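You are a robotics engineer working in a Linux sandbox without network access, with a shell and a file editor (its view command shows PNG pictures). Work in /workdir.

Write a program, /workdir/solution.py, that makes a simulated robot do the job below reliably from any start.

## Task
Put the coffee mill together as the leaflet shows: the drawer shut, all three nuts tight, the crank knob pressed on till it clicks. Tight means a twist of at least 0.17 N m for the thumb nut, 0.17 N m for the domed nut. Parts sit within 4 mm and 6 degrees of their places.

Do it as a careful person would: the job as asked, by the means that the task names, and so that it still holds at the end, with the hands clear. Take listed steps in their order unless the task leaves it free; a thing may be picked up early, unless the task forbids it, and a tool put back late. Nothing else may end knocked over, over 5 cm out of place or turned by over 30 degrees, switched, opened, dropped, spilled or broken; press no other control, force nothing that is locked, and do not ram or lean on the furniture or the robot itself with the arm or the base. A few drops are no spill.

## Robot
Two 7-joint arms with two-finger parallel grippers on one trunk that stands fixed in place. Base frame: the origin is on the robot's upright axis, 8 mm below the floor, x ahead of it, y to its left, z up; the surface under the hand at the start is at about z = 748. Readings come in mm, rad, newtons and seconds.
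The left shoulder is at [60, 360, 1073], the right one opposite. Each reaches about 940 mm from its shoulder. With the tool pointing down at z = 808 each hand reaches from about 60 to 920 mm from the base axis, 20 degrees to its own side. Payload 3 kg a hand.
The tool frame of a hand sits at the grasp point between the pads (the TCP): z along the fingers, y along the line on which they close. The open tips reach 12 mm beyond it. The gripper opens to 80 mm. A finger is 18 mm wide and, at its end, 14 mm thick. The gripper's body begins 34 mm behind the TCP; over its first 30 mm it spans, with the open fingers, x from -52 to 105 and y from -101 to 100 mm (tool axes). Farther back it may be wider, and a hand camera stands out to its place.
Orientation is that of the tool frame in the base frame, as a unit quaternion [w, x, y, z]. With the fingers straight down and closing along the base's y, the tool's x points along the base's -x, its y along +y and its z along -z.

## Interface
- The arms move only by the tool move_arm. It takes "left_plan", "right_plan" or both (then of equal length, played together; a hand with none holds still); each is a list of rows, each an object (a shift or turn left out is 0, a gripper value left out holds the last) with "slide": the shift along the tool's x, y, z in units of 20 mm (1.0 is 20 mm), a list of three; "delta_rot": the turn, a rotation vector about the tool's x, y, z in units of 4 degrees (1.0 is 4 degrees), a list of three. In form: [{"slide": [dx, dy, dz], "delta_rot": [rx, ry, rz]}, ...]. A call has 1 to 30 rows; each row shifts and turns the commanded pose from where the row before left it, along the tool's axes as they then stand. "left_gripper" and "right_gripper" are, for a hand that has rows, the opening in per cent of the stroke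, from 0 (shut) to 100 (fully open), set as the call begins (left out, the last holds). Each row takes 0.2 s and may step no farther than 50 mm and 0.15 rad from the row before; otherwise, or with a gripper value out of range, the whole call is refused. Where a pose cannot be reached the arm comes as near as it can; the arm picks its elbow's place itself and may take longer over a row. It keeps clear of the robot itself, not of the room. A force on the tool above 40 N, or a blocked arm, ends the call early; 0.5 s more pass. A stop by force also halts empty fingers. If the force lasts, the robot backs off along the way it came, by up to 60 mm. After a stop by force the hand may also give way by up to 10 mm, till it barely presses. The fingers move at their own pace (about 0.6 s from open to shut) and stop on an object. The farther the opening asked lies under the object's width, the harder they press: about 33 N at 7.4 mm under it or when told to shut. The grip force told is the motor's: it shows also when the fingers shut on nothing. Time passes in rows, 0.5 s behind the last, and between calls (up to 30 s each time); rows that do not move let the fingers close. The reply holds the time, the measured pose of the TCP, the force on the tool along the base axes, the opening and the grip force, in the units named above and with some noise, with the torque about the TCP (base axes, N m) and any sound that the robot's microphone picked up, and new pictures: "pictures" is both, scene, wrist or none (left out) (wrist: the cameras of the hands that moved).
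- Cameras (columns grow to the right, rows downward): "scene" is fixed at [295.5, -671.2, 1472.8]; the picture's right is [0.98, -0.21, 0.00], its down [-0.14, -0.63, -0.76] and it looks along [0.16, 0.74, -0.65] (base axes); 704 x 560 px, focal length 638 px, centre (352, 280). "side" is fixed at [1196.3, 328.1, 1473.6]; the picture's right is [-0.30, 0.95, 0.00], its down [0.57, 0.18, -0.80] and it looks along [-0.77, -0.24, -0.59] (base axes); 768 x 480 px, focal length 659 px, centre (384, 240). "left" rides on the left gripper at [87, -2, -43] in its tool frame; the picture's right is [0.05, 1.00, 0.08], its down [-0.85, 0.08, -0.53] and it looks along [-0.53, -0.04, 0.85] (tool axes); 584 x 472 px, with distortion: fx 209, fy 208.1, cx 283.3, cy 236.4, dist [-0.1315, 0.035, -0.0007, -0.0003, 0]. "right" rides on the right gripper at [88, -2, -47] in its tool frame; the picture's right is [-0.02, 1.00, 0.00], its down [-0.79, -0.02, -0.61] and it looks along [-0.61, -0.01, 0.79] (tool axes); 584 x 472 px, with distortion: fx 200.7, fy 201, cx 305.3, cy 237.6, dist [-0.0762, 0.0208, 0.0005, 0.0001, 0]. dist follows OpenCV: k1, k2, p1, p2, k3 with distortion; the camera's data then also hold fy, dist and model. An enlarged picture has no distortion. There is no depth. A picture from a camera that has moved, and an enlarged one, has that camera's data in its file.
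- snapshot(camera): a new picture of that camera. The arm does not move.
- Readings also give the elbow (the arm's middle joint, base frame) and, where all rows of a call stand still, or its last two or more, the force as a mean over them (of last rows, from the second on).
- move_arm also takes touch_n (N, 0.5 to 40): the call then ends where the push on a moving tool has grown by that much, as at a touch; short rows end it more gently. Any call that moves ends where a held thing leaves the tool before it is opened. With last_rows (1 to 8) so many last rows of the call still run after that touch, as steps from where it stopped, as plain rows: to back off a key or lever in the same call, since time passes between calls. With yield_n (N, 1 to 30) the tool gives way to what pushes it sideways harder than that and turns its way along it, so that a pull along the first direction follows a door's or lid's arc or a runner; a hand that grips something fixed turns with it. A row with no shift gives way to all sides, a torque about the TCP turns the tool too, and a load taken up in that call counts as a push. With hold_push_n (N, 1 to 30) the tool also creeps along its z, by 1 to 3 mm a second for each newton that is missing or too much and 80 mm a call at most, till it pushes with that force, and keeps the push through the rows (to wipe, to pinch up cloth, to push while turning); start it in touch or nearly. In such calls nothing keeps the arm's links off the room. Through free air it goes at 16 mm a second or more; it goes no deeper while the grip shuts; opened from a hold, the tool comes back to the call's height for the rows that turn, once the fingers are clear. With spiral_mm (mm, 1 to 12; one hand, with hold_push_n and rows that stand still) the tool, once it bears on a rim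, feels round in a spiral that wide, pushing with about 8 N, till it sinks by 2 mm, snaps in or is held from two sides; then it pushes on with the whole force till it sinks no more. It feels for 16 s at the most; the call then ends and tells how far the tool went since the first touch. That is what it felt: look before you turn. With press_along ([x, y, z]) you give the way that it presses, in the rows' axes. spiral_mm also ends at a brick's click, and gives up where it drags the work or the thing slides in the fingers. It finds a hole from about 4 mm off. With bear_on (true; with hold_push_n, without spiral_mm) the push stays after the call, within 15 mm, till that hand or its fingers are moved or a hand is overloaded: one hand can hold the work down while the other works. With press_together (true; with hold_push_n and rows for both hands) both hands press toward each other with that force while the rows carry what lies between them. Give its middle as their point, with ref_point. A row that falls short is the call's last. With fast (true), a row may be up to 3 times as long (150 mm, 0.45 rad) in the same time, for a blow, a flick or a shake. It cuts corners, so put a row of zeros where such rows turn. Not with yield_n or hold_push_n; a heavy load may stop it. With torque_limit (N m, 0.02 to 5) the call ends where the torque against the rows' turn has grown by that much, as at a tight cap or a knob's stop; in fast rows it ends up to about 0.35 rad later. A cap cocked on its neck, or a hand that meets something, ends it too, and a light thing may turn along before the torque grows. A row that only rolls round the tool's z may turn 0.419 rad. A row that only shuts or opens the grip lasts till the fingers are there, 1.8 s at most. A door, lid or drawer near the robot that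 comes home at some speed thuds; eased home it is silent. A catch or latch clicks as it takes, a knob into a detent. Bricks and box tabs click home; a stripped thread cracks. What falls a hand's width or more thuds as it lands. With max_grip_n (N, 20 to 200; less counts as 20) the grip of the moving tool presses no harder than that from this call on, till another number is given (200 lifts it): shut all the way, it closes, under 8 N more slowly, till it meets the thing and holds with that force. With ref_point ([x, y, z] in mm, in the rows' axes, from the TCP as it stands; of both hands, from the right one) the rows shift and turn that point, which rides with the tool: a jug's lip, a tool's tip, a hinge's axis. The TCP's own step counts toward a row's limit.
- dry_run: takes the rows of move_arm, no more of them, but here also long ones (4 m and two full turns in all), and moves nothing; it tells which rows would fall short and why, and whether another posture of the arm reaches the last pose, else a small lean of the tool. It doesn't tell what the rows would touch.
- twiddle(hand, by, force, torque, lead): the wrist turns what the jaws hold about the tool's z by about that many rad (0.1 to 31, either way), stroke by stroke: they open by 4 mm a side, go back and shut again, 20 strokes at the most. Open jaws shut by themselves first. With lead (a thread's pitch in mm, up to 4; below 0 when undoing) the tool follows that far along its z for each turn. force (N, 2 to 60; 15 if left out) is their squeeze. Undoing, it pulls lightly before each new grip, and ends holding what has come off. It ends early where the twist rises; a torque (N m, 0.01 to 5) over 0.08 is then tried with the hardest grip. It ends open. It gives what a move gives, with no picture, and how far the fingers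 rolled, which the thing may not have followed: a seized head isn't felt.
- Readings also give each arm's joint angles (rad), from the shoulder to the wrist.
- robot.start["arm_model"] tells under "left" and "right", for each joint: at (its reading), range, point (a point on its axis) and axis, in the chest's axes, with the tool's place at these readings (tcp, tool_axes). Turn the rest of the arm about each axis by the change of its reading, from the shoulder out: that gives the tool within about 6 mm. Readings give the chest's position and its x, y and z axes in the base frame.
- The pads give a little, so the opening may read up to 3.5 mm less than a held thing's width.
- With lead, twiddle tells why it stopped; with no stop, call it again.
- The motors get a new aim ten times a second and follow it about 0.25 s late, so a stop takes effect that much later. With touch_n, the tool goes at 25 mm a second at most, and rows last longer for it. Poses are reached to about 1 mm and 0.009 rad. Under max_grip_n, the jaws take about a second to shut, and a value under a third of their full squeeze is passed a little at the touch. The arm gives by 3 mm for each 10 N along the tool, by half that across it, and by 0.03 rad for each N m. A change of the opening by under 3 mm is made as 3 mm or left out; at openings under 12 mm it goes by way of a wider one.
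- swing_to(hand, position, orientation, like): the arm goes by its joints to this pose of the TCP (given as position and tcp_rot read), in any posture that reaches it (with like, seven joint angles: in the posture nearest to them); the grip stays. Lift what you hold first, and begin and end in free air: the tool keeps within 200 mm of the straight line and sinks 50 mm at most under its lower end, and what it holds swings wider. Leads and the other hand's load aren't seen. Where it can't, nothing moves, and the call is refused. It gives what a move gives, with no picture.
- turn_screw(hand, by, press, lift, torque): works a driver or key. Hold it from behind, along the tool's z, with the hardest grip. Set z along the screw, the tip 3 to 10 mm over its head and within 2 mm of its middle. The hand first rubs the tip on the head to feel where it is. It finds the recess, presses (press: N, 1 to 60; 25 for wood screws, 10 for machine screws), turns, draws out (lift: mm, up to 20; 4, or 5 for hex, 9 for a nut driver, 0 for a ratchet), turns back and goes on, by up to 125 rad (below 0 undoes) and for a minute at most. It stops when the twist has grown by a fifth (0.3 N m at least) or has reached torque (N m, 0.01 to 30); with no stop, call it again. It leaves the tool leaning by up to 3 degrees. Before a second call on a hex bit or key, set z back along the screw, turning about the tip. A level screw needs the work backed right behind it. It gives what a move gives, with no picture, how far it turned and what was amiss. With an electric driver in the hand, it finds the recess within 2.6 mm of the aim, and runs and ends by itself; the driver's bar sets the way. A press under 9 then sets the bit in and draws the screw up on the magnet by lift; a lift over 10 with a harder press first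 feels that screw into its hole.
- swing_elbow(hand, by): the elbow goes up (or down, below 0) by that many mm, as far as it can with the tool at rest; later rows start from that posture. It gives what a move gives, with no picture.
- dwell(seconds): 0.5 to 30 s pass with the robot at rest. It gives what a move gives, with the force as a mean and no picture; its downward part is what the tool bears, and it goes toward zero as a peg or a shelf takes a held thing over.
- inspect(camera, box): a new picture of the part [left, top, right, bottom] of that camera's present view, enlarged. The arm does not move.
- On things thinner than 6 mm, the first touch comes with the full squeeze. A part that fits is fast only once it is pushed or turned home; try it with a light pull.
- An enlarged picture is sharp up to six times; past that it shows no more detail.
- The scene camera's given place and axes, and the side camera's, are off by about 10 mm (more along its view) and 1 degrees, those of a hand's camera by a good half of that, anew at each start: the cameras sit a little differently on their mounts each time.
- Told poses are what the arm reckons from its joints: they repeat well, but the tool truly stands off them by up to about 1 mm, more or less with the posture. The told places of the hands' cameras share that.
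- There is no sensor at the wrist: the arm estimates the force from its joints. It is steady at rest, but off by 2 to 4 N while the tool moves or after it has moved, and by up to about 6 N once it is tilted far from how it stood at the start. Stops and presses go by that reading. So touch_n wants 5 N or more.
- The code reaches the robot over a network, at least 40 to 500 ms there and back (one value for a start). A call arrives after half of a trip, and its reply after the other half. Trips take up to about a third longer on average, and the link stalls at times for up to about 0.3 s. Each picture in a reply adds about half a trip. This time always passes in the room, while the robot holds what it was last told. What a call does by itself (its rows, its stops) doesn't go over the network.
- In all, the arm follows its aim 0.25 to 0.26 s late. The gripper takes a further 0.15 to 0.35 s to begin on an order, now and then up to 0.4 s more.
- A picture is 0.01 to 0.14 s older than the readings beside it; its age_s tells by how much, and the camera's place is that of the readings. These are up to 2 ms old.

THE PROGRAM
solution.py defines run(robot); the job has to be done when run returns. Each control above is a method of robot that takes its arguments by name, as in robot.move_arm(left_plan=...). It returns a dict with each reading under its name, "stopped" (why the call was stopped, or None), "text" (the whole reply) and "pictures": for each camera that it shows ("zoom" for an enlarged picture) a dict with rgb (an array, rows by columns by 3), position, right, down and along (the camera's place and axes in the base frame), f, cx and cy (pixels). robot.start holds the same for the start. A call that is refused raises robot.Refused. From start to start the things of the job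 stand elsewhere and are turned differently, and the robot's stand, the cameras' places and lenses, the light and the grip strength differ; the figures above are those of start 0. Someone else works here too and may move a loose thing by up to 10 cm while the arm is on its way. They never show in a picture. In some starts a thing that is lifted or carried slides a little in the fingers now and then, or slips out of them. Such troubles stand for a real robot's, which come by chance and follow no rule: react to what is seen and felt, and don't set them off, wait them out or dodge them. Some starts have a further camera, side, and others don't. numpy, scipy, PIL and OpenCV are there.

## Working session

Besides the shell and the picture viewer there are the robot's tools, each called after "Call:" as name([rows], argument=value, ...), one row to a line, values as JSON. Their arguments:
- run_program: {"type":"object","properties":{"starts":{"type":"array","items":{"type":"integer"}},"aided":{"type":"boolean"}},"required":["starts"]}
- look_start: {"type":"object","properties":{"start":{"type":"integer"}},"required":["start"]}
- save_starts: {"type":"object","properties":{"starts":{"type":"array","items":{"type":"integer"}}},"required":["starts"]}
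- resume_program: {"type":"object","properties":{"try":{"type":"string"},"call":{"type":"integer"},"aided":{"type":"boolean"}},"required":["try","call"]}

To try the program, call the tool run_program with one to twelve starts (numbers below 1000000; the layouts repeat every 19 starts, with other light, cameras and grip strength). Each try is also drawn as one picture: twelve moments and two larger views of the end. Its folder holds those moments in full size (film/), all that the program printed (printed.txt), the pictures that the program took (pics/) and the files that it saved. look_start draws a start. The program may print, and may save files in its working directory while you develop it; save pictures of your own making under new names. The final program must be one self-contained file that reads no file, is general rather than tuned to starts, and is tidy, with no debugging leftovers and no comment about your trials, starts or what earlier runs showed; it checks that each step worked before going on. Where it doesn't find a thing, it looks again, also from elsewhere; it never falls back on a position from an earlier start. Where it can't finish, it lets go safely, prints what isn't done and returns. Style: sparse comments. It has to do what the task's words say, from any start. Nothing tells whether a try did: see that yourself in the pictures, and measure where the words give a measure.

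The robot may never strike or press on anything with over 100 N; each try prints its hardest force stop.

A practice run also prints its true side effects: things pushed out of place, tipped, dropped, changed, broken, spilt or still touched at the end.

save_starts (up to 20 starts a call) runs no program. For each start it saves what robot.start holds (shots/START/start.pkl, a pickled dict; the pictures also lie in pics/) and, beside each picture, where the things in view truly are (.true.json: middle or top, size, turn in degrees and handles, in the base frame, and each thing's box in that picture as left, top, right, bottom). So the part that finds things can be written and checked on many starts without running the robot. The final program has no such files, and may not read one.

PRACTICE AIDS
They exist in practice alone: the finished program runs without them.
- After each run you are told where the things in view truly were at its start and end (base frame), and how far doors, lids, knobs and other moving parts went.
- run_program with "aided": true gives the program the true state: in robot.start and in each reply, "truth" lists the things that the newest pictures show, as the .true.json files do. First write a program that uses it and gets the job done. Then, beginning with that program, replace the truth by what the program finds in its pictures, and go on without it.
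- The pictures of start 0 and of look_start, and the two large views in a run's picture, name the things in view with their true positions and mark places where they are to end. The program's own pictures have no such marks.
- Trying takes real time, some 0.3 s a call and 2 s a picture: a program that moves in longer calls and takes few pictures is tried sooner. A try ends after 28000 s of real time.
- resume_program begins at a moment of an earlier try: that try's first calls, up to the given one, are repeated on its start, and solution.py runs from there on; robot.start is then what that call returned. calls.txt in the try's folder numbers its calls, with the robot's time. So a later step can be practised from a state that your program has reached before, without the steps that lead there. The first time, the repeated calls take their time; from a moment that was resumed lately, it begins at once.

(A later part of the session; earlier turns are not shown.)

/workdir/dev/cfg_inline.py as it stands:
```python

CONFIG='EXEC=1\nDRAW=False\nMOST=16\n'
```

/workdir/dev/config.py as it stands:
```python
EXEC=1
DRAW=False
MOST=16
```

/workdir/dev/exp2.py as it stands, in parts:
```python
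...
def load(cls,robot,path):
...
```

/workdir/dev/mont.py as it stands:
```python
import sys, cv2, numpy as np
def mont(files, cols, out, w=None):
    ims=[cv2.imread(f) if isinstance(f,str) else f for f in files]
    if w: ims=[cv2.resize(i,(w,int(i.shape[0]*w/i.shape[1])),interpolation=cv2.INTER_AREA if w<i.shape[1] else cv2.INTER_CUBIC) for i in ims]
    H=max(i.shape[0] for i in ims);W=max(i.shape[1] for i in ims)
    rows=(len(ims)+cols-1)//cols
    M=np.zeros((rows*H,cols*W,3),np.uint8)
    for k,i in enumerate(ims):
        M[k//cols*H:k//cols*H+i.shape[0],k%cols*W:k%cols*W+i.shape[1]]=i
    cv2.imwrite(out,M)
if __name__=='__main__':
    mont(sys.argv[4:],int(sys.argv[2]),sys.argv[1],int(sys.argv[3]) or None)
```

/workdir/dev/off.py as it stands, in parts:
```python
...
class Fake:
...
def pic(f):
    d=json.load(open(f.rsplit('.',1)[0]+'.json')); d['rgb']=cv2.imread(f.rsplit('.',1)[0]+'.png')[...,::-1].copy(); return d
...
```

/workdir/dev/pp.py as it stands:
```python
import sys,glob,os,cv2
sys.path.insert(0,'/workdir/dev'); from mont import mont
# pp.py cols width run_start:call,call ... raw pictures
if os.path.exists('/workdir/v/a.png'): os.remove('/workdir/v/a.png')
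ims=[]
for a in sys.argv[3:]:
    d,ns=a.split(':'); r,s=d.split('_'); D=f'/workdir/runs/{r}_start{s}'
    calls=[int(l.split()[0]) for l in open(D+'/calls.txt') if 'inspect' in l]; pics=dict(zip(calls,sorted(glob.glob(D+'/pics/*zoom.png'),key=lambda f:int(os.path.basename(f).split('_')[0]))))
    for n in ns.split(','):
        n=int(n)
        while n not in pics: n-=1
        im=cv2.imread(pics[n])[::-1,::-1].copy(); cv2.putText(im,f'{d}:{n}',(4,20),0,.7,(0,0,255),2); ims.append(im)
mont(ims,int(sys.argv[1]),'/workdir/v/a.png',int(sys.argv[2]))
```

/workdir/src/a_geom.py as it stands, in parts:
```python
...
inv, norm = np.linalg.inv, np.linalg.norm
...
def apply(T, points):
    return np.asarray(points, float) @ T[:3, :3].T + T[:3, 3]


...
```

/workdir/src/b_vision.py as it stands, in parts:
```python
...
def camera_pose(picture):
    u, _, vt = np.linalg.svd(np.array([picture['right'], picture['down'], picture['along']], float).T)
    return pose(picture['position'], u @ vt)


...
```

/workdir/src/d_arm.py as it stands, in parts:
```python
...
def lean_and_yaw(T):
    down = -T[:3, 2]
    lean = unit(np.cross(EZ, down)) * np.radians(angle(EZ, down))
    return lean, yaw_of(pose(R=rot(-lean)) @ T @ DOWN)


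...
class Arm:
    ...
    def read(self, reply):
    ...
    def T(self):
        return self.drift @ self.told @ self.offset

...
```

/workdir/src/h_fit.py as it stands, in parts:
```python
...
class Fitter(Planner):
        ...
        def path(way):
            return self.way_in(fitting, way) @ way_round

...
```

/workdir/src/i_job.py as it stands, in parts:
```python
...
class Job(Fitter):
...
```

View /workdir/runs/053_start130/film.png

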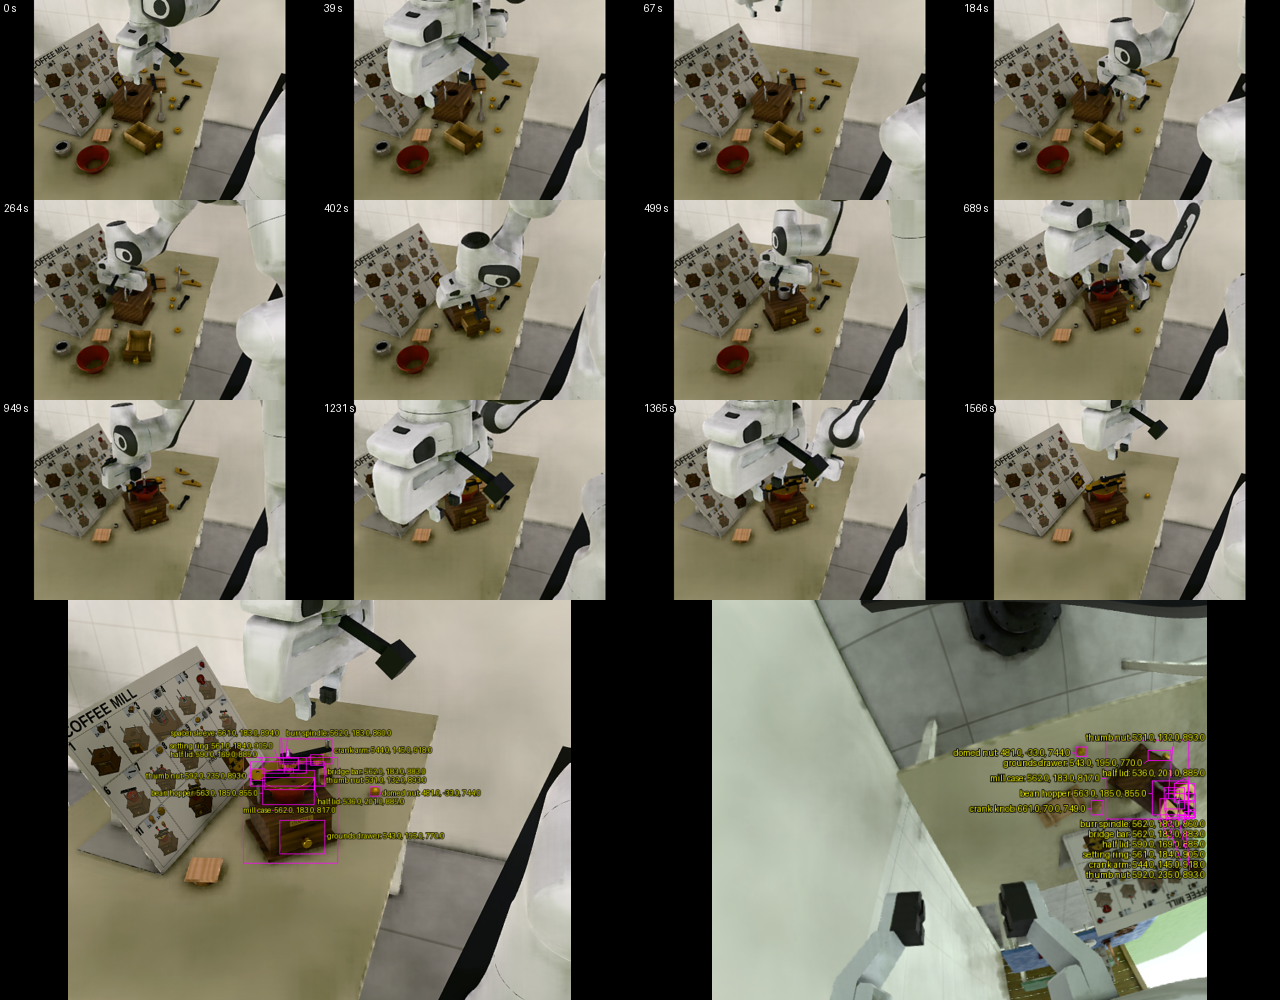

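```bash
cd /workdir && tail -150 runs/053_start130/calls.txt | awk '{printf "%s:%s%s ", $1, $2, substr($4,1,1)}'; cat dev/off.py; cat dev/mk.sh; ls dev
```

```text
580:1229.6m 581:1229.9i 582:1231.1i 583:1233.2m 584:1234.4m 585:1235.6m 586:1241.2m 587:1243.1m 588:1245.1m 589:1245.4i 590:1247.4m 591:1247.7i 592:1248.2i 593:1257.5m 594:1264.6m 595:1265.8m 596:1266.2i 597:1268.6m 598:1268.9i 599:1270.4m 600:1274.0m 601:1275.2m 602:1276.5m 603:1278.1m 604:1280.1m 605:1286.8m 606:1287.1i 607:1287.6i 608:1288.2i 609:1290.3m 610:1290.8i 611:1291.9i 612:1295.2m 613:1296.4m 614:1297.6m 615:1302.5m 616:1303.9m 617:1305.9m 618:1306.4i 619:1308.4m 620:1308.8i 621:1309.2i 622:1317.2m 623:1318.7s 624:1325.7m 625:1326.7m 626:1327.0i 627:1328.7m 628:1329.9m 629:1331.1m 630:1333.8m 631:1336.8m 632:1343.7m 633:1344.9m 634:1346.1m 635:1348.8m 636:1351.9m 637:1358.5m 638:1358.8i 639:1360.3m 640:1361.6m 641:1362.8m 642:1365.4m 643:1368.4m 644:1375.6m 645:1376.0i 646:1377.6m 647:1378.8m 648:1380.0m 649:1382.6m 650:1385.7m 651:1392.5m 652:1392.9i 653:1394.5m 654:1395.8m 655:1397.0m 656:1399.6m 657:1402.6m 658:1409.4m 659:1409.7i 660:1411.4m 661:1412.6m 662:1413.8m 663:1416.4m 664:1419.5m 665:1426.2m 666:1427.4m 667:1428.7m 668:1431.3m 669:1434.3m 670:1440.6m 671:1441.8m 672:1443.0m 673:1445.7m 674:1448.7m 675:1455.2m 676:1455.5i 677:1457.2m 678:1458.4m 679:1459.8m 680:1462.4m 681:1465.5m 682:1472.1m 683:1472.4i 684:1474.8m 685:1475.1i 686:1476.8m 687:1479.8m 688:1481.0m 689:1482.2m 690:1483.9m 691:1484.2i 692:1486.5m 693:1493.4m 694:1494.8m 695:1495.2i 696:1496.6m 697:1498.5m 698:1500.9m 699:1503.0m 700:1505.0m 701:1508.9m 702:1509.2i 703:1511.7m 704:1512.0i 705:1513.8m 706:1516.8m 707:1518.6m 708:1518.9i 709:1521.2m 710:1522.6m 711:1529.0m 712:1529.3i 713:1529.9i 714:1531.2i 715:1533.3m 716:1533.7i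 717:1535.2m 718:1536.5m 719:1539.1m 720:1542.1m 721:1548.4m 722:1548.7i 723:1550.2m 724:1552.1m 725:1554.5m 726:1556.5m 727:1558.5m 728:1563.2m 729:1565.6m import glob,pickle,sys
for f in sorted(glob.glob('/workdir/src/*.py'))+['/workdir/dev/trace.py','/workdir/dev/exp2.py']: exec(compile(open(f).read(),f,'exec'))
TR['draw']=False
sys.path.insert(0,'/workdir/dev')
from mont import mont
class Fake:
    Refused=KeyError
    def __init__(s,n): s.start=pickle.load(open(f'/workdir/shots/{n}/start.pkl','rb'))
import json
def pic(f):
    d=json.load(open(f.rsplit('.',1)[0]+'.json')); d['rgb']=cv2.imread(f.rsplit('.',1)[0]+'.png')[...,::-1].copy(); return d
M0=pickle.load(open('/workdir/dev/case0.pkl','rb'))[2]
def shapefit(build,par,T,views,reaches,free=None,pprior=(1,1,.01,.01,.01,1),sprior=1.5,vprior=.1,others=()):
    names=[n for n in par if free is None or n in free]; ns=len(names); nv=len(views)
    x=np.zeros(6+ns+3*nv); prior=np.r_[pprior,[sprior]*ns,[vprior]*3*nv]; T0=[v.T for v in views]
    def state(x):
        p=dict(par)
        for n,d in zip(names,x[6:]): p[n]=par[n]+d
        for i,v in enumerate(views): v.T=pose(x[6+ns+3*i:9+ns+3*i])@T0[i]
        return p,nudge(T,x[:6])
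    for reach in reaches:
        p,Tn=state(x); ms=[Match(build(**p),Tn,v,[*others,*v.blockers],reach) for v in views]
        def place(x):
            p,Tn=state(x); V=build(**p).V
            return [a.across(a.view.project(apply(Tn,V[a.source[0][:,0]]*(1-a.source[1])+V[a.source[0][:,1]]*a.source[1]))) for a in ms]
        x=settle(ms,place,x,prior,[reach/2,reach/3.5])
    q=[round(float(a.pull(b,1.2)[1].mean()),2) for a,b in zip(ms,place(x))]
    p,Tn=state(x); print({k:round(float(v),2) for k,v in p.items()},ps(Tn),q)
    return p,Tn
def show(views,solids,cols=3,w=520,others=()): mont([np.ascontiguousarray(draw(v,solids,others)[::-1,::-1]) for v in views],cols,'/workdir/v/a.png',w)
def survey(s):
    d=sorted(glob.glob(f'/workdir/runs/*_start{s}/survey.pkl'))[-1]; LOG,TRU,start=pickle.load(open(d,'rb'))
    fs=sorted(glob.glob(d.replace('survey.pkl','pics/*zoom.png'))); assert len(fs)==len(LOG)
    class R: pass
    r=R(); r.start=start
    T={(t['name'],tuple(t['centre'])):t for l in TRU.values() for t in l}
    return r,[(*l,pic(f)) for l,f in zip(LOG,fs)],list(T.values())
ALL=[*range(19),25]

KIND={'mill case':'case','grounds drawer':'drawer','burr ring':'ring','burr spindle':'spindle','bean hopper':'hopper','bridge bar':'bridge','half lid':'lid','spacer sleeve':'sleeve','crank arm':'crank','crank knob':'knob','parts rest':'rest','spindle holder':'holder'}
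def truths(s,TRU):
    import layouts
    out=[]
    for t in TRU+sum((layouts.things(k) for k in (s,s%19,s%19+19)),[]):
        k='leaflet' if 'leaf' in t['name'] else KIND.get(t['name'],t['name'])
        if not any(o['kind']==k and norm(np.subtract(o['centre'],t['centre'])[:2])<12 for o in out): out.append({**t,'kind':k})
    return out
def staged(s,cls=None,cal=True):
    r,L,TRU=survey(s); B=(cls or Survey)(r); AR={a.side:a for a in B.arms}
    if cal:
        T,sc,E=pickle.load(open(f'/workdir/dev/cal_{s}.pkl','rb')); B.set_scale(sc); B.case=Thing('case',B.meshes['case'],T); B.things=[B.case]; B.table=T[2,3]
        for a,e in zip(B.arms,E): a.drift,a.offset,a.mount=e
    V=[(l[0],AR[l[1]],AR[l[1]].view(l[4],l[2],l[3])) for l in L]; S=[v for v in V if v[0]=='scan']
    return B,V,[(S[k][1],[v[2] for v in S[k:k+6]]) for k in range(0,len(S),6)],truths(s,TRU)
def world(s,cls):
    r=Fake(s); B=cls(r)
    T,sc,E=pickle.load(open(f'/workdir/dev/cal_{s}.pkl','rb')); B.set_scale(sc); B.table=T[2,3]
    B.things=[Thing(k,B.meshes[k] if m is None else Mesh(*m),T) for k,m,T in pickle.load(open(f'/workdir/dev/world_{s}.pkl','rb'))]; B.case=B.things[0]
    return B
def topview(B,title='',k=.36,extra=()):
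    im=np.full((int(780*k),int(1250*k),3),255,np.uint8); px=lambda P:np.c_[(730-P[:,1])*k,(1000-P[:,0])*k].astype(np.int32)
    for a in B.arms:
        for r in (400,700): cv2.circle(im,tuple(px(a.shoulder[None])[0].tolist()),int(r*k),(230,230,230))
    for t in B.things:
        cv2.polylines(im,[cv2.convexHull(px(apply(t.T,t.mesh.V)))],True,(0,0,0)); cv2.putText(im,t.kind[:2],tuple((px(t.middle[None])[0]+[-7,3]).tolist()),0,.35,(255,0,0))
    cv2.polylines(im,[px(apply(B.case.T,oblong(-48,48,-195,-66,0)))],True,(0,0,255))
    for P,c in extra: cv2.polylines(im,[px(P)],True,c)
    cv2.putText(im,title,(5,16),0,.5,(0,0,200),1); cv2.rectangle(im,(0,0),im.shape[1::-1],0)
    return im
def state(path,cls=None):
    s=int(path.split('start')[1].split('/')[0]); r=Fake(s%19); B,tag=load(cls or Job,Counted(r),'/workdir/runs/'+path+'.pkl'); B.dir='/workdir/runs/'+path.split('/')[0]
    calls=[int(l.split()[0]) for l in open(B.dir+'/calls.txt') if 'inspect' in l]; B.pics=dict(zip(calls,sorted(glob.glob(B.dir+'/pics/*zoom.png'),key=lambda f:int(os.path.basename(f).split('_')[0]))))
    return B
def viewat(B,n,side,width):
    a=B.arms[side=='right']; p=pic(B.pics[n]); return a.view(p,camera_pose(p)@inv(a.bracket),width)
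#!/bin/bash
# mk.sh [full]
cd /workdir; [ "$1" = full ] && printf 'UPTO=14\nMOST=16\nDRAW=True\n' > dev/config.py
python3 -c "print('\nCONFIG='+repr(open('dev/config.py').read()))" > dev/cfg_inline.py
python3 build.py dev/trace.py dev/exp2.py dev/cfg_inline.py
cal_0.pkl
cal_1.pkl
cal_10.pkl
cal_11.pkl
cal_12.pkl
cal_13.pkl
cal_14.pkl
cal_15.pkl
cal_16.pkl
cal_17.pkl
cal_18.pkl
cal_2.pkl
cal_25.pkl
cal_3.pkl
cal_4.pkl
cal_5.pkl
cal_6.pkl
cal_7.pkl
cal_8.pkl
cal_9.pkl
case0.pkl
cfg_inline.py
common.py
config.py
ctx.sh
ed.py
exp1.py
exp2.py
f_hands_old.py
fits.py
l2.sh
lay.py
layouts.py
lg.sh
mk.sh
mont.py
off.py
par.sh
pecks.py
pp.py
seq.py
shape.py
shape2.py
steps.py
steps_a.py
steps_b.py
steps_drop.py
t.py
t2.py
t3.py
t_cal.py
t_find.py
t_plan.py
t_q.py
t_q2.py
tr.sh
trace.py
tri.py
world_0.pkl
world_1.pkl
world_10.pkl
world_11.pkl
world_12.pkl
world_13.pkl
world_14.pkl
world_15.pkl
world_16.pkl
world_17.pkl
world_18.pkl
world_2.pkl
world_25.pkl
world_3.pkl
world_4.pkl
world_5.pkl
world_6.pkl
world_7.pkl
world_8.pkl
world_9.pkl
```

View /workdir/runs/053_start130/film/10_1365s.png

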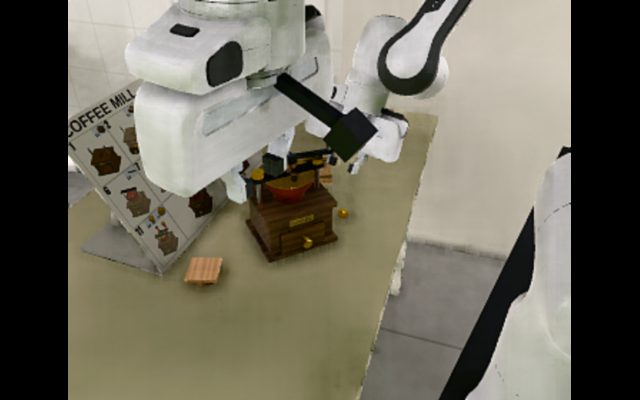

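```bash
cd /workdir && python3 dev/pp.py 4 380 053_130:618,620,621,626,638,645,683,685,691,695,702,704 && cat > /tmp/t.py <<'E'
exec(open('/workdir/dev/off.py').read())
D='/workdir/runs/053_start130'
calls=[int(l.split()[0]) for l in open(D+'/calls.txt') if 'inspect' in l]; pics=dict(zip(calls,sorted(glob.glob(D+'/pics/*zoom.png'),key=lambda f:int(os.path.basename(f).split('_')[0]))))
B=Job(Fake(16)); a=B.arms[1]
for n in (618,620,621,626,638,645,683,685,691,695,702,704,708,712,716,722):
    p=pic(pics[n]); T=camera_pose(p)@inv(a.bracket); print(n,T[:3,3].round(),T[:3,2].round(2),round(lean_and_yaw(T)[1]))
print(p.keys())
E
python3 /tmp/t.py
```

```text
618 [565. 186. 963.] [-0.03  0.13 -0.99] 54
620 [ 565.  186. 1018.] [-0.03  0.13 -0.99] 54
621 [ 565.  186. 1018.] [-0.03  0.13 -0.99] 55
626 [504.  79. 844.] [-0.07  0.52 -0.85] 87
638 [505.  81. 847.] [-0.08  0.51 -0.86] 88
645 [507.  79. 846.] [ 0.03  0.52 -0.85] 76
683 [504.  80. 837.] [-0.03  0.51 -0.86] 80
685 [504.  80. 777.] [-0.03  0.51 -0.86] 80
691 [505.  80. 756.] [-0.07  0.5  -0.86] 84
695 [484. -31. 790.] [ 0.03  0.5  -0.86] 74
702 [484. -28. 836.] [-0.11  0.07 -0.99] 88
704 [483. -26. 776.] [-0.11  0.07 -0.99] 87
708 [484. -26. 755.] [-0.11  0.07 -0.99] 87
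712 [ 567.  183. 1011.] [-0.06  0.11 -0.99] 58
716 [568. 184. 962.] [-0.07  0.11 -0.99] 57
722 [484. -28. 787.] [-0.11  0.06 -0.99] 87
dict_keys(['position', 'right', 'down', 'along', 'f', 'cx', 'cy', 'age_s', 'rgb'])
```

View /workdir/v/a.png

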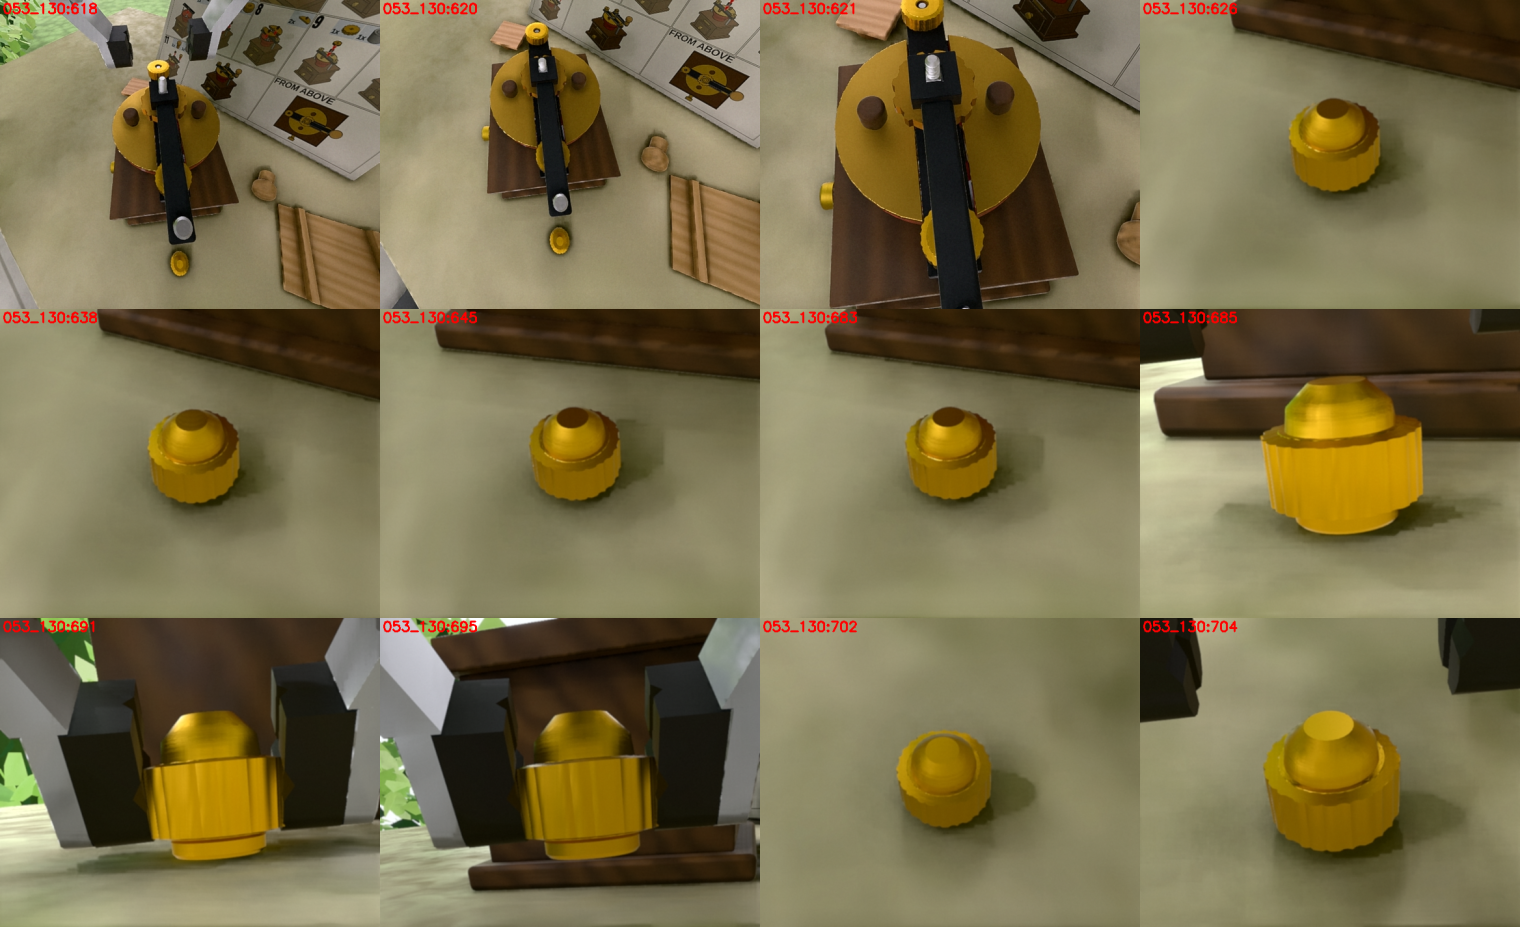

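View /workdir/runs/053_start132/film.png

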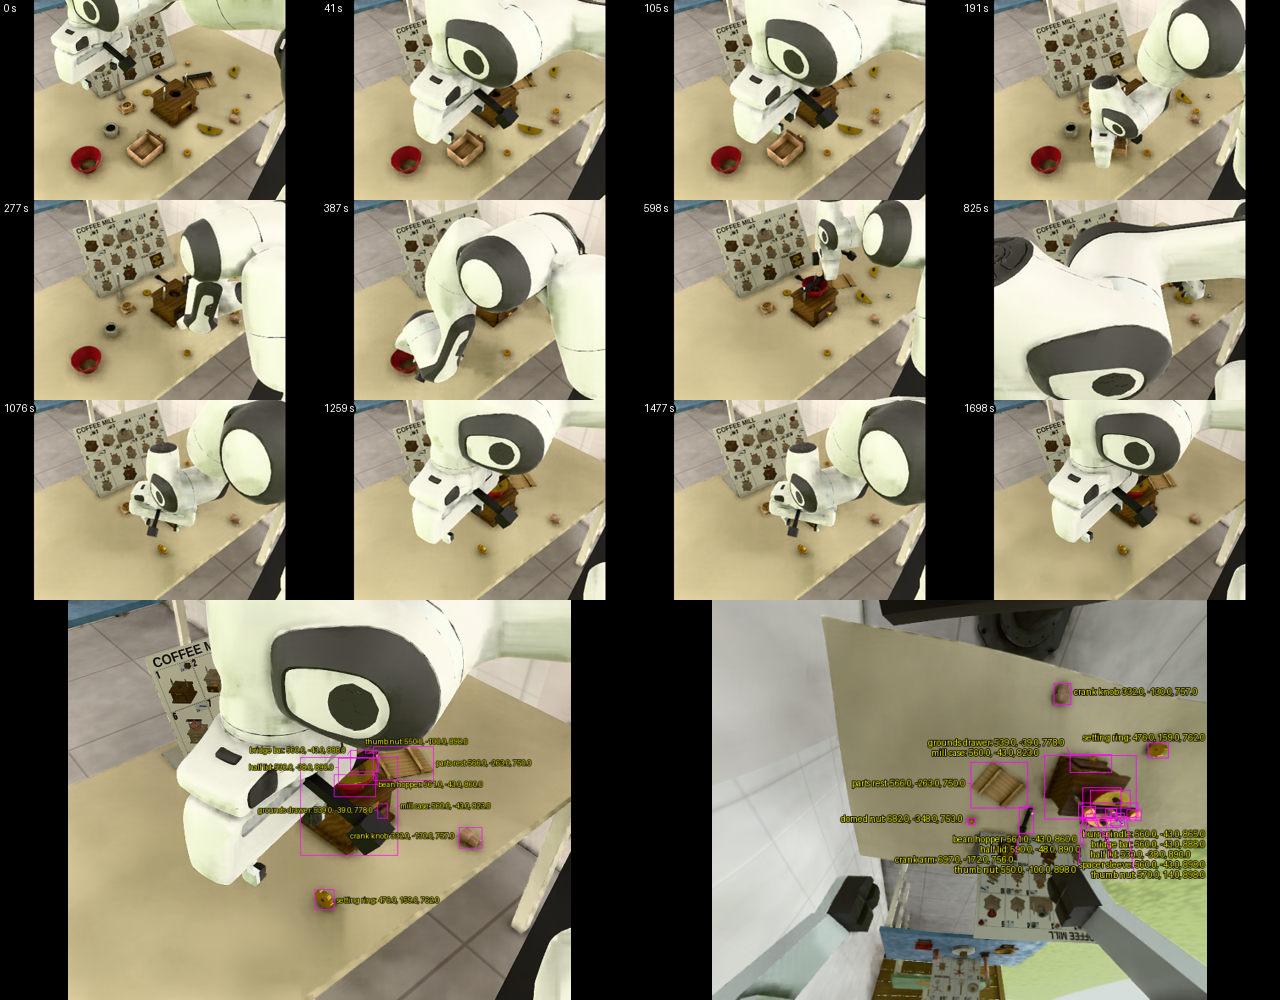

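```bash
cd /workdir && cat runs/053_start132/printed.txt | cut -c1-200; cat runs/053_start135/printed.txt | cut -c1-200;  cat runs/053_start136/printed.txt | cut -c1-200; wc -l runs/053_start13[256]/calls.txt
```

```text
the right arm stopped: stopped in row 7 (right hand): the held thing left the tool; the commanded pose is now the measured one; trying again
the setting ring is nowhere to be seen; trying again
the setting ring is nowhere to be seen; trying again
the setting ring is nowhere to be seen; trying again
the setting ring is nowhere to be seen; trying again
the setting ring is nowhere to be seen; trying again
the setting ring is nowhere to be seen; trying again
the setting ring is nowhere to be seen; trying again
the setting ring is nowhere to be seen; trying again
the setting ring is nowhere to be seen; trying again
Gave up: the setting ring is nowhere to be seen. Not done: setting ring, crank, domed nut, knob.
the case is not yet where it was to go; trying again
the left arm stopped: stopped in row 18 (left hand): the held thing left the tool; the commanded pose is now the measured one; trying again
the left arm stopped: stopped in row 7 (left hand): the held thing left the tool; the commanded pose is now the measured one; trying again
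found no way to get at the ring; trying again
found no way to get at the ring; trying again
found no way to get at the ring; trying again
found no way to get at the ring; trying again
found no way to get at the ring; trying again
found no way to get at the ring; trying again
found no way to get at the ring; trying again
found no way to get at the ring; trying again
found no way to get at the ring; trying again
found no way to get at the ring; trying again
Gave up: found no way to get at the ring. Not done: ring, spindle, hopper, bridge, thumb nut, thumb nut, lid, lid, sleeve, setting ring, crank, domed nut, knob.
the spindle is not where it was let go; trying again
the spindle is nowhere to be seen; trying again
the spindle is nowhere to be seen; trying again
the spindle is nowhere to be seen; trying again
the spindle is nowhere to be seen; trying again
the spindle is nowhere to be seen; trying again
the spindle is nowhere to be seen; trying again
the spindle is nowhere to be seen; trying again
the spindle is nowhere to be seen; trying again
the spindle is nowhere to be seen; trying again
Gave up: the spindle is nowhere to be seen. Not done: spindle, hopper, bridge, thumb nut, thumb nut, lid, lid, sleeve, setting ring, crank, domed nut, knob.
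 1173 runs/053_start132/calls.txt
  587 runs/053_start135/calls.txt
  936 runs/053_start136/calls.txt
 2696 total
```

```bash
cd /workdir && cat >> dev/off.py <<'E'
def runpics(name):
    D='/workdir/runs/'+name
    calls=[int(l.split()[0]) for l in open(D+'/calls.txt') if 'inspect' in l]; fs=sorted(glob.glob(D+'/pics/*zoom.png'),key=lambda f:int(os.path.basename(f).split('_')[0]))
    print(len(calls),len(fs)); return dict(zip(calls,fs))
def seeing(pics,p,lo=0,hi=1e9):
    out=[]
    for n,f in pics.items():
        if lo<=n<=hi:
            d=json.load(open(f[:-4]+'.json')); X=apply(inv(camera_pose(d)),p); u=X[:2]/X[2]*d['f']+[d['cx'],d['cy']]
            if X[2]>0 and 0<u[0]<2*d['cx'] and 0<u[1]<2*d['cy']: out.append((n,round(d['f']/X[2],1),u.round().astype(int)))
    return out
def crops(pics,S,r=45,cols=6,w=250):
    ims=[]
    for n,k,u in S:
        im=cv2.imread(pics[n]); h=int(r*k); im=cv2.getRectSubPix(im,(2*h,2*h),(float(u[0]),float(u[1]))); im=cv2.resize(im,(w,w),interpolation=cv2.INTER_CUBIC)[::-1,::-1].copy(); cv2.putText(im,f'{n} {k}',(4,16),0,.5,(0,0,255),1); ims.append(im)
    mont(ims,cols,'/workdir/v/a.png',w)
E
cat > /tmp/t.py <<'E'
exec(open('/workdir/dev/off.py').read())
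P=runpics('053_start132'); S=seeing(P,[476,159,762],500,760); print([(n,k) for n,k,u in S]); crops(P,S[:24])
E
python3 /tmp/t.py;  sed -n 500,720p runs/053_start132/calls.txt | awk '{printf "%s%s ", $1, substr($4,1,1)}'
```

```text
617 617
[(528, np.float64(1.8)), (529, np.float64(1.8)), (530, np.float64(2.5)), (531, np.float64(2.4)), (535, np.float64(6.2)), (537, np.float64(6.2)), (546, np.float64(1.6)), (554, np.float64(1.5)), (556, np.float64(2.2)), (561, np.float64(5.7)), (563, np.float64(5.7)), (581, np.float64(2.0)), (588, np.float64(5.7)), (590, np.float64(5.7)), (596, np.float64(1.7)), (597, np.float64(1.8)), (598, np.float64(2.4)), (599, np.float64(2.6)), (603, np.float64(5.7)), (605, np.float64(5.7)), (615, np.float64(1.6)), (623, np.float64(1.5)), (625, np.float64(2.2)), (630, np.float64(5.7)), (632, np.float64(5.7)), (652, np.float64(2.0)), (659, np.float64(5.6)), (661, np.float64(5.7)), (667, np.float64(1.7)), (668, np.float64(1.8)), (669, np.float64(2.4)), (670, np.float64(2.6)), (674, np.float64(5.7)), (676, np.float64(5.7)), (687, np.float64(1.6)), (696, np.float64(1.5)), (698, np.float64(2.2)), (703, np.float64(5.7)), (705, np.float64(5.7)), (725, np.float64(2.0)), (732, np.float64(5.7)), (734, np.float64(5.7)), (740, np.float64(1.7)), (741, np.float64(1.7)), (742, np.float64(2.4)), (743, np.float64(2.6)), (747, np.float64(5.7)), (749, np.float64(5.7)), (759, np.float64(1.6))]
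500m 501m 502m 503i 504m 505i 506i 507m 508m 509m 510i 511m 512i 513m 514m 515m 516m 517m 518i 519m 520m 521m 522m 523m 524m 525m 526m 527m 528i 529i 530i 531i 532i 533i 534m 535i 536m 537i 538m 539i 540i 541i 542i 543i 544i 545m 546i 547i 548i 549i 550i 551i 552m 553m 554i 555i 556i 557i 558i 559i 560m 561i 562m 563i 564m 565m 566i 567i 568i 569i 570i 571i 572m 573i 574i 575i 576i 577i 578i 579m 580m 581i 582i 583i 584i 585i 586i 587m 588i 589m 590i 591m 592m 593m 594m 595m 596i 597i 598i 599i 600i 601i 602m 603i 604m 605i 606m 607m 608i 609i 610i 611i 612i 613i 614m 615i 616i 617i 618i 619i 620i 621m 622m 623i 624i 625i 626i 627i 628i 629m 630i 631m 632i 633m 634m 635i 636m 637i 638i 639i 640i 641i 642i 643m 644i 645i 646i 647i 648i 649i 650m 651m 652i 653i 654i 655i 656i 657i 658m 659i 660m 661i 662m 663m 664m 665m 666m 667i 668i 669i 670i 671i 672i 673m 674i 675m 676i 677m 678m 679s 680i 681i 682i 683i 684i 685i 686m 687i 688i 689i 690i 691i 692i 693m 694m 695s 696i 697i 698i 699i 700i 701i 702m 703i 704m 705i 706m 707m 708i 709m 710i 711i 712i 713i 714i 715i 716m 717i 718i 719i 720i 
```

View /workdir/v/a.png

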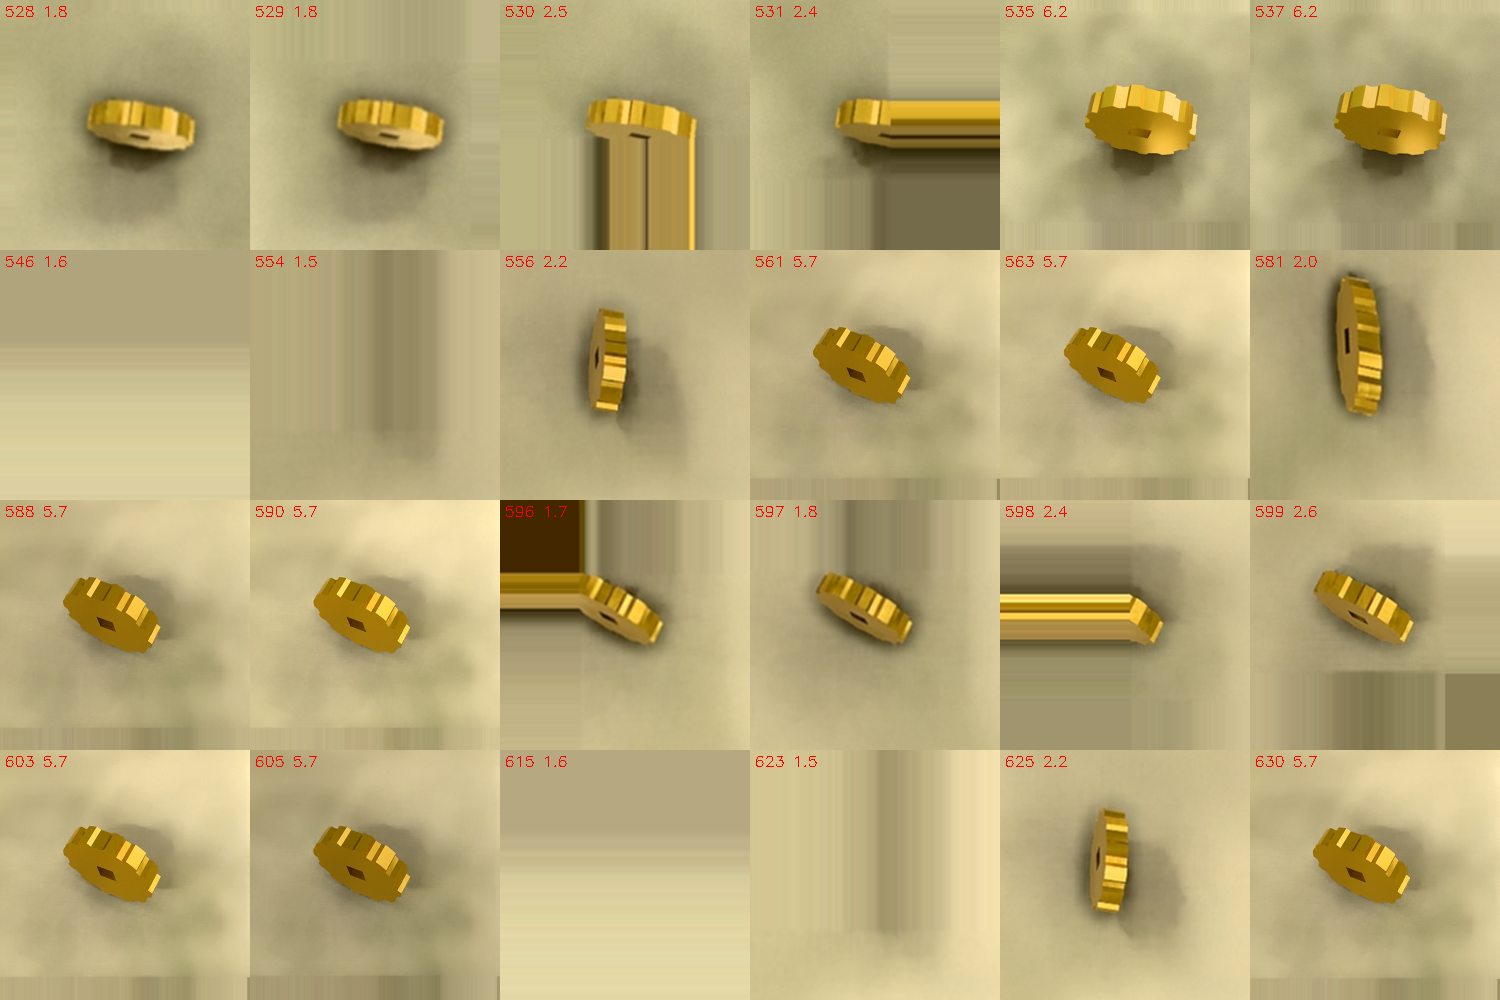

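View /workdir/runs/053_start135/film.png

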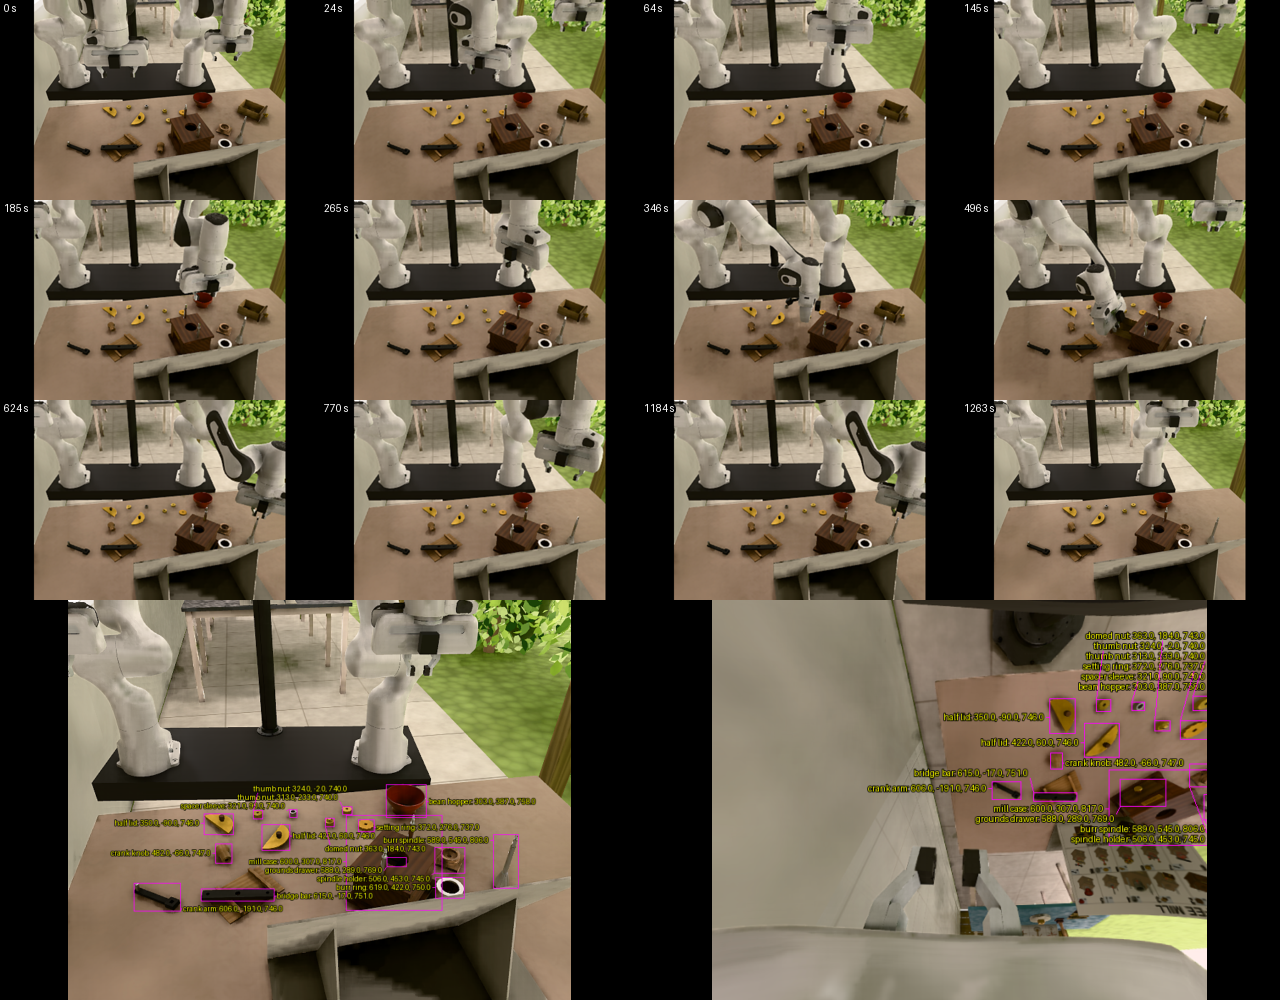

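```bash
cd /workdir && cat > /tmp/t.py <<'E'
exec(open('/workdir/dev/off.py').read())
P=runpics('053_start136'); S=seeing(P,[490,366,880],180,330); print([(n,float(k)) for n,k,u in S]); crops(P,S[-24:],r=100)
E
python3 /tmp/t.py;  sed -n 180,330p runs/053_start136/calls.txt | awk '{printf "%s%s ", $1, substr($4,1,1)}'
```

```text
550 550
[(181, 4.0), (182, 3.2), (183, 5.4), (185, 5.2), (193, 4.6), (195, 5.0), (196, 3.3), (208, 1.7), (209, 4.0), (210, 4.7), (212, 5.1), (213, 2.4), (229, 2.7), (231, 3.1), (232, 4.2), (238, 2.3), (239, 2.5), (240, 3.4), (241, 3.7), (245, 3.1), (258, 1.8), (260, 2.7), (265, 1.9), (288, 2.9), (316, 2.3), (317, 2.5), (318, 3.4), (319, 3.7), (323, 3.2)]
180m 181i 182i 183i 184m 185i 186i 187m 188m 189m 190m 191m 192m 193i 194m 195i 196i 197m 198i 199m 200i 201m 202m 203m 204m 205m 206m 207m 208i 209i 210i 211m 212i 213i 214m 215m 216m 217m 218m 219m 220m 221m 222m 223m 224m 225m 226m 227m 228m 229i 230m 231i 232i 233m 234m 235m 236m 237m 238i 239i 240i 241i 242i 243i 244m 245i 246m 247i 248m 249m 250i 251i 252i 253i 254i 255i 256m 257m 258i 259i 260i 261i 262i 263i 264m 265i 266i 267i 268i 269i 270i 271m 272m 273i 274m 275m 276i 277m 278i 279m 280i 281i 282i 283i 284i 285i 286m 287m 288i 289i 290i 291i 292i 293i 294m 295i 296i 297i 298i 299i 300i 301m 302m 303i 304m 305m 306i 307m 308m 309i 310m 311m 312i 313m 314m 315m 316i 317i 318i 319i 320i 321i 322m 323i 324m 325m 326i 327m 328i 329i 330i 
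```

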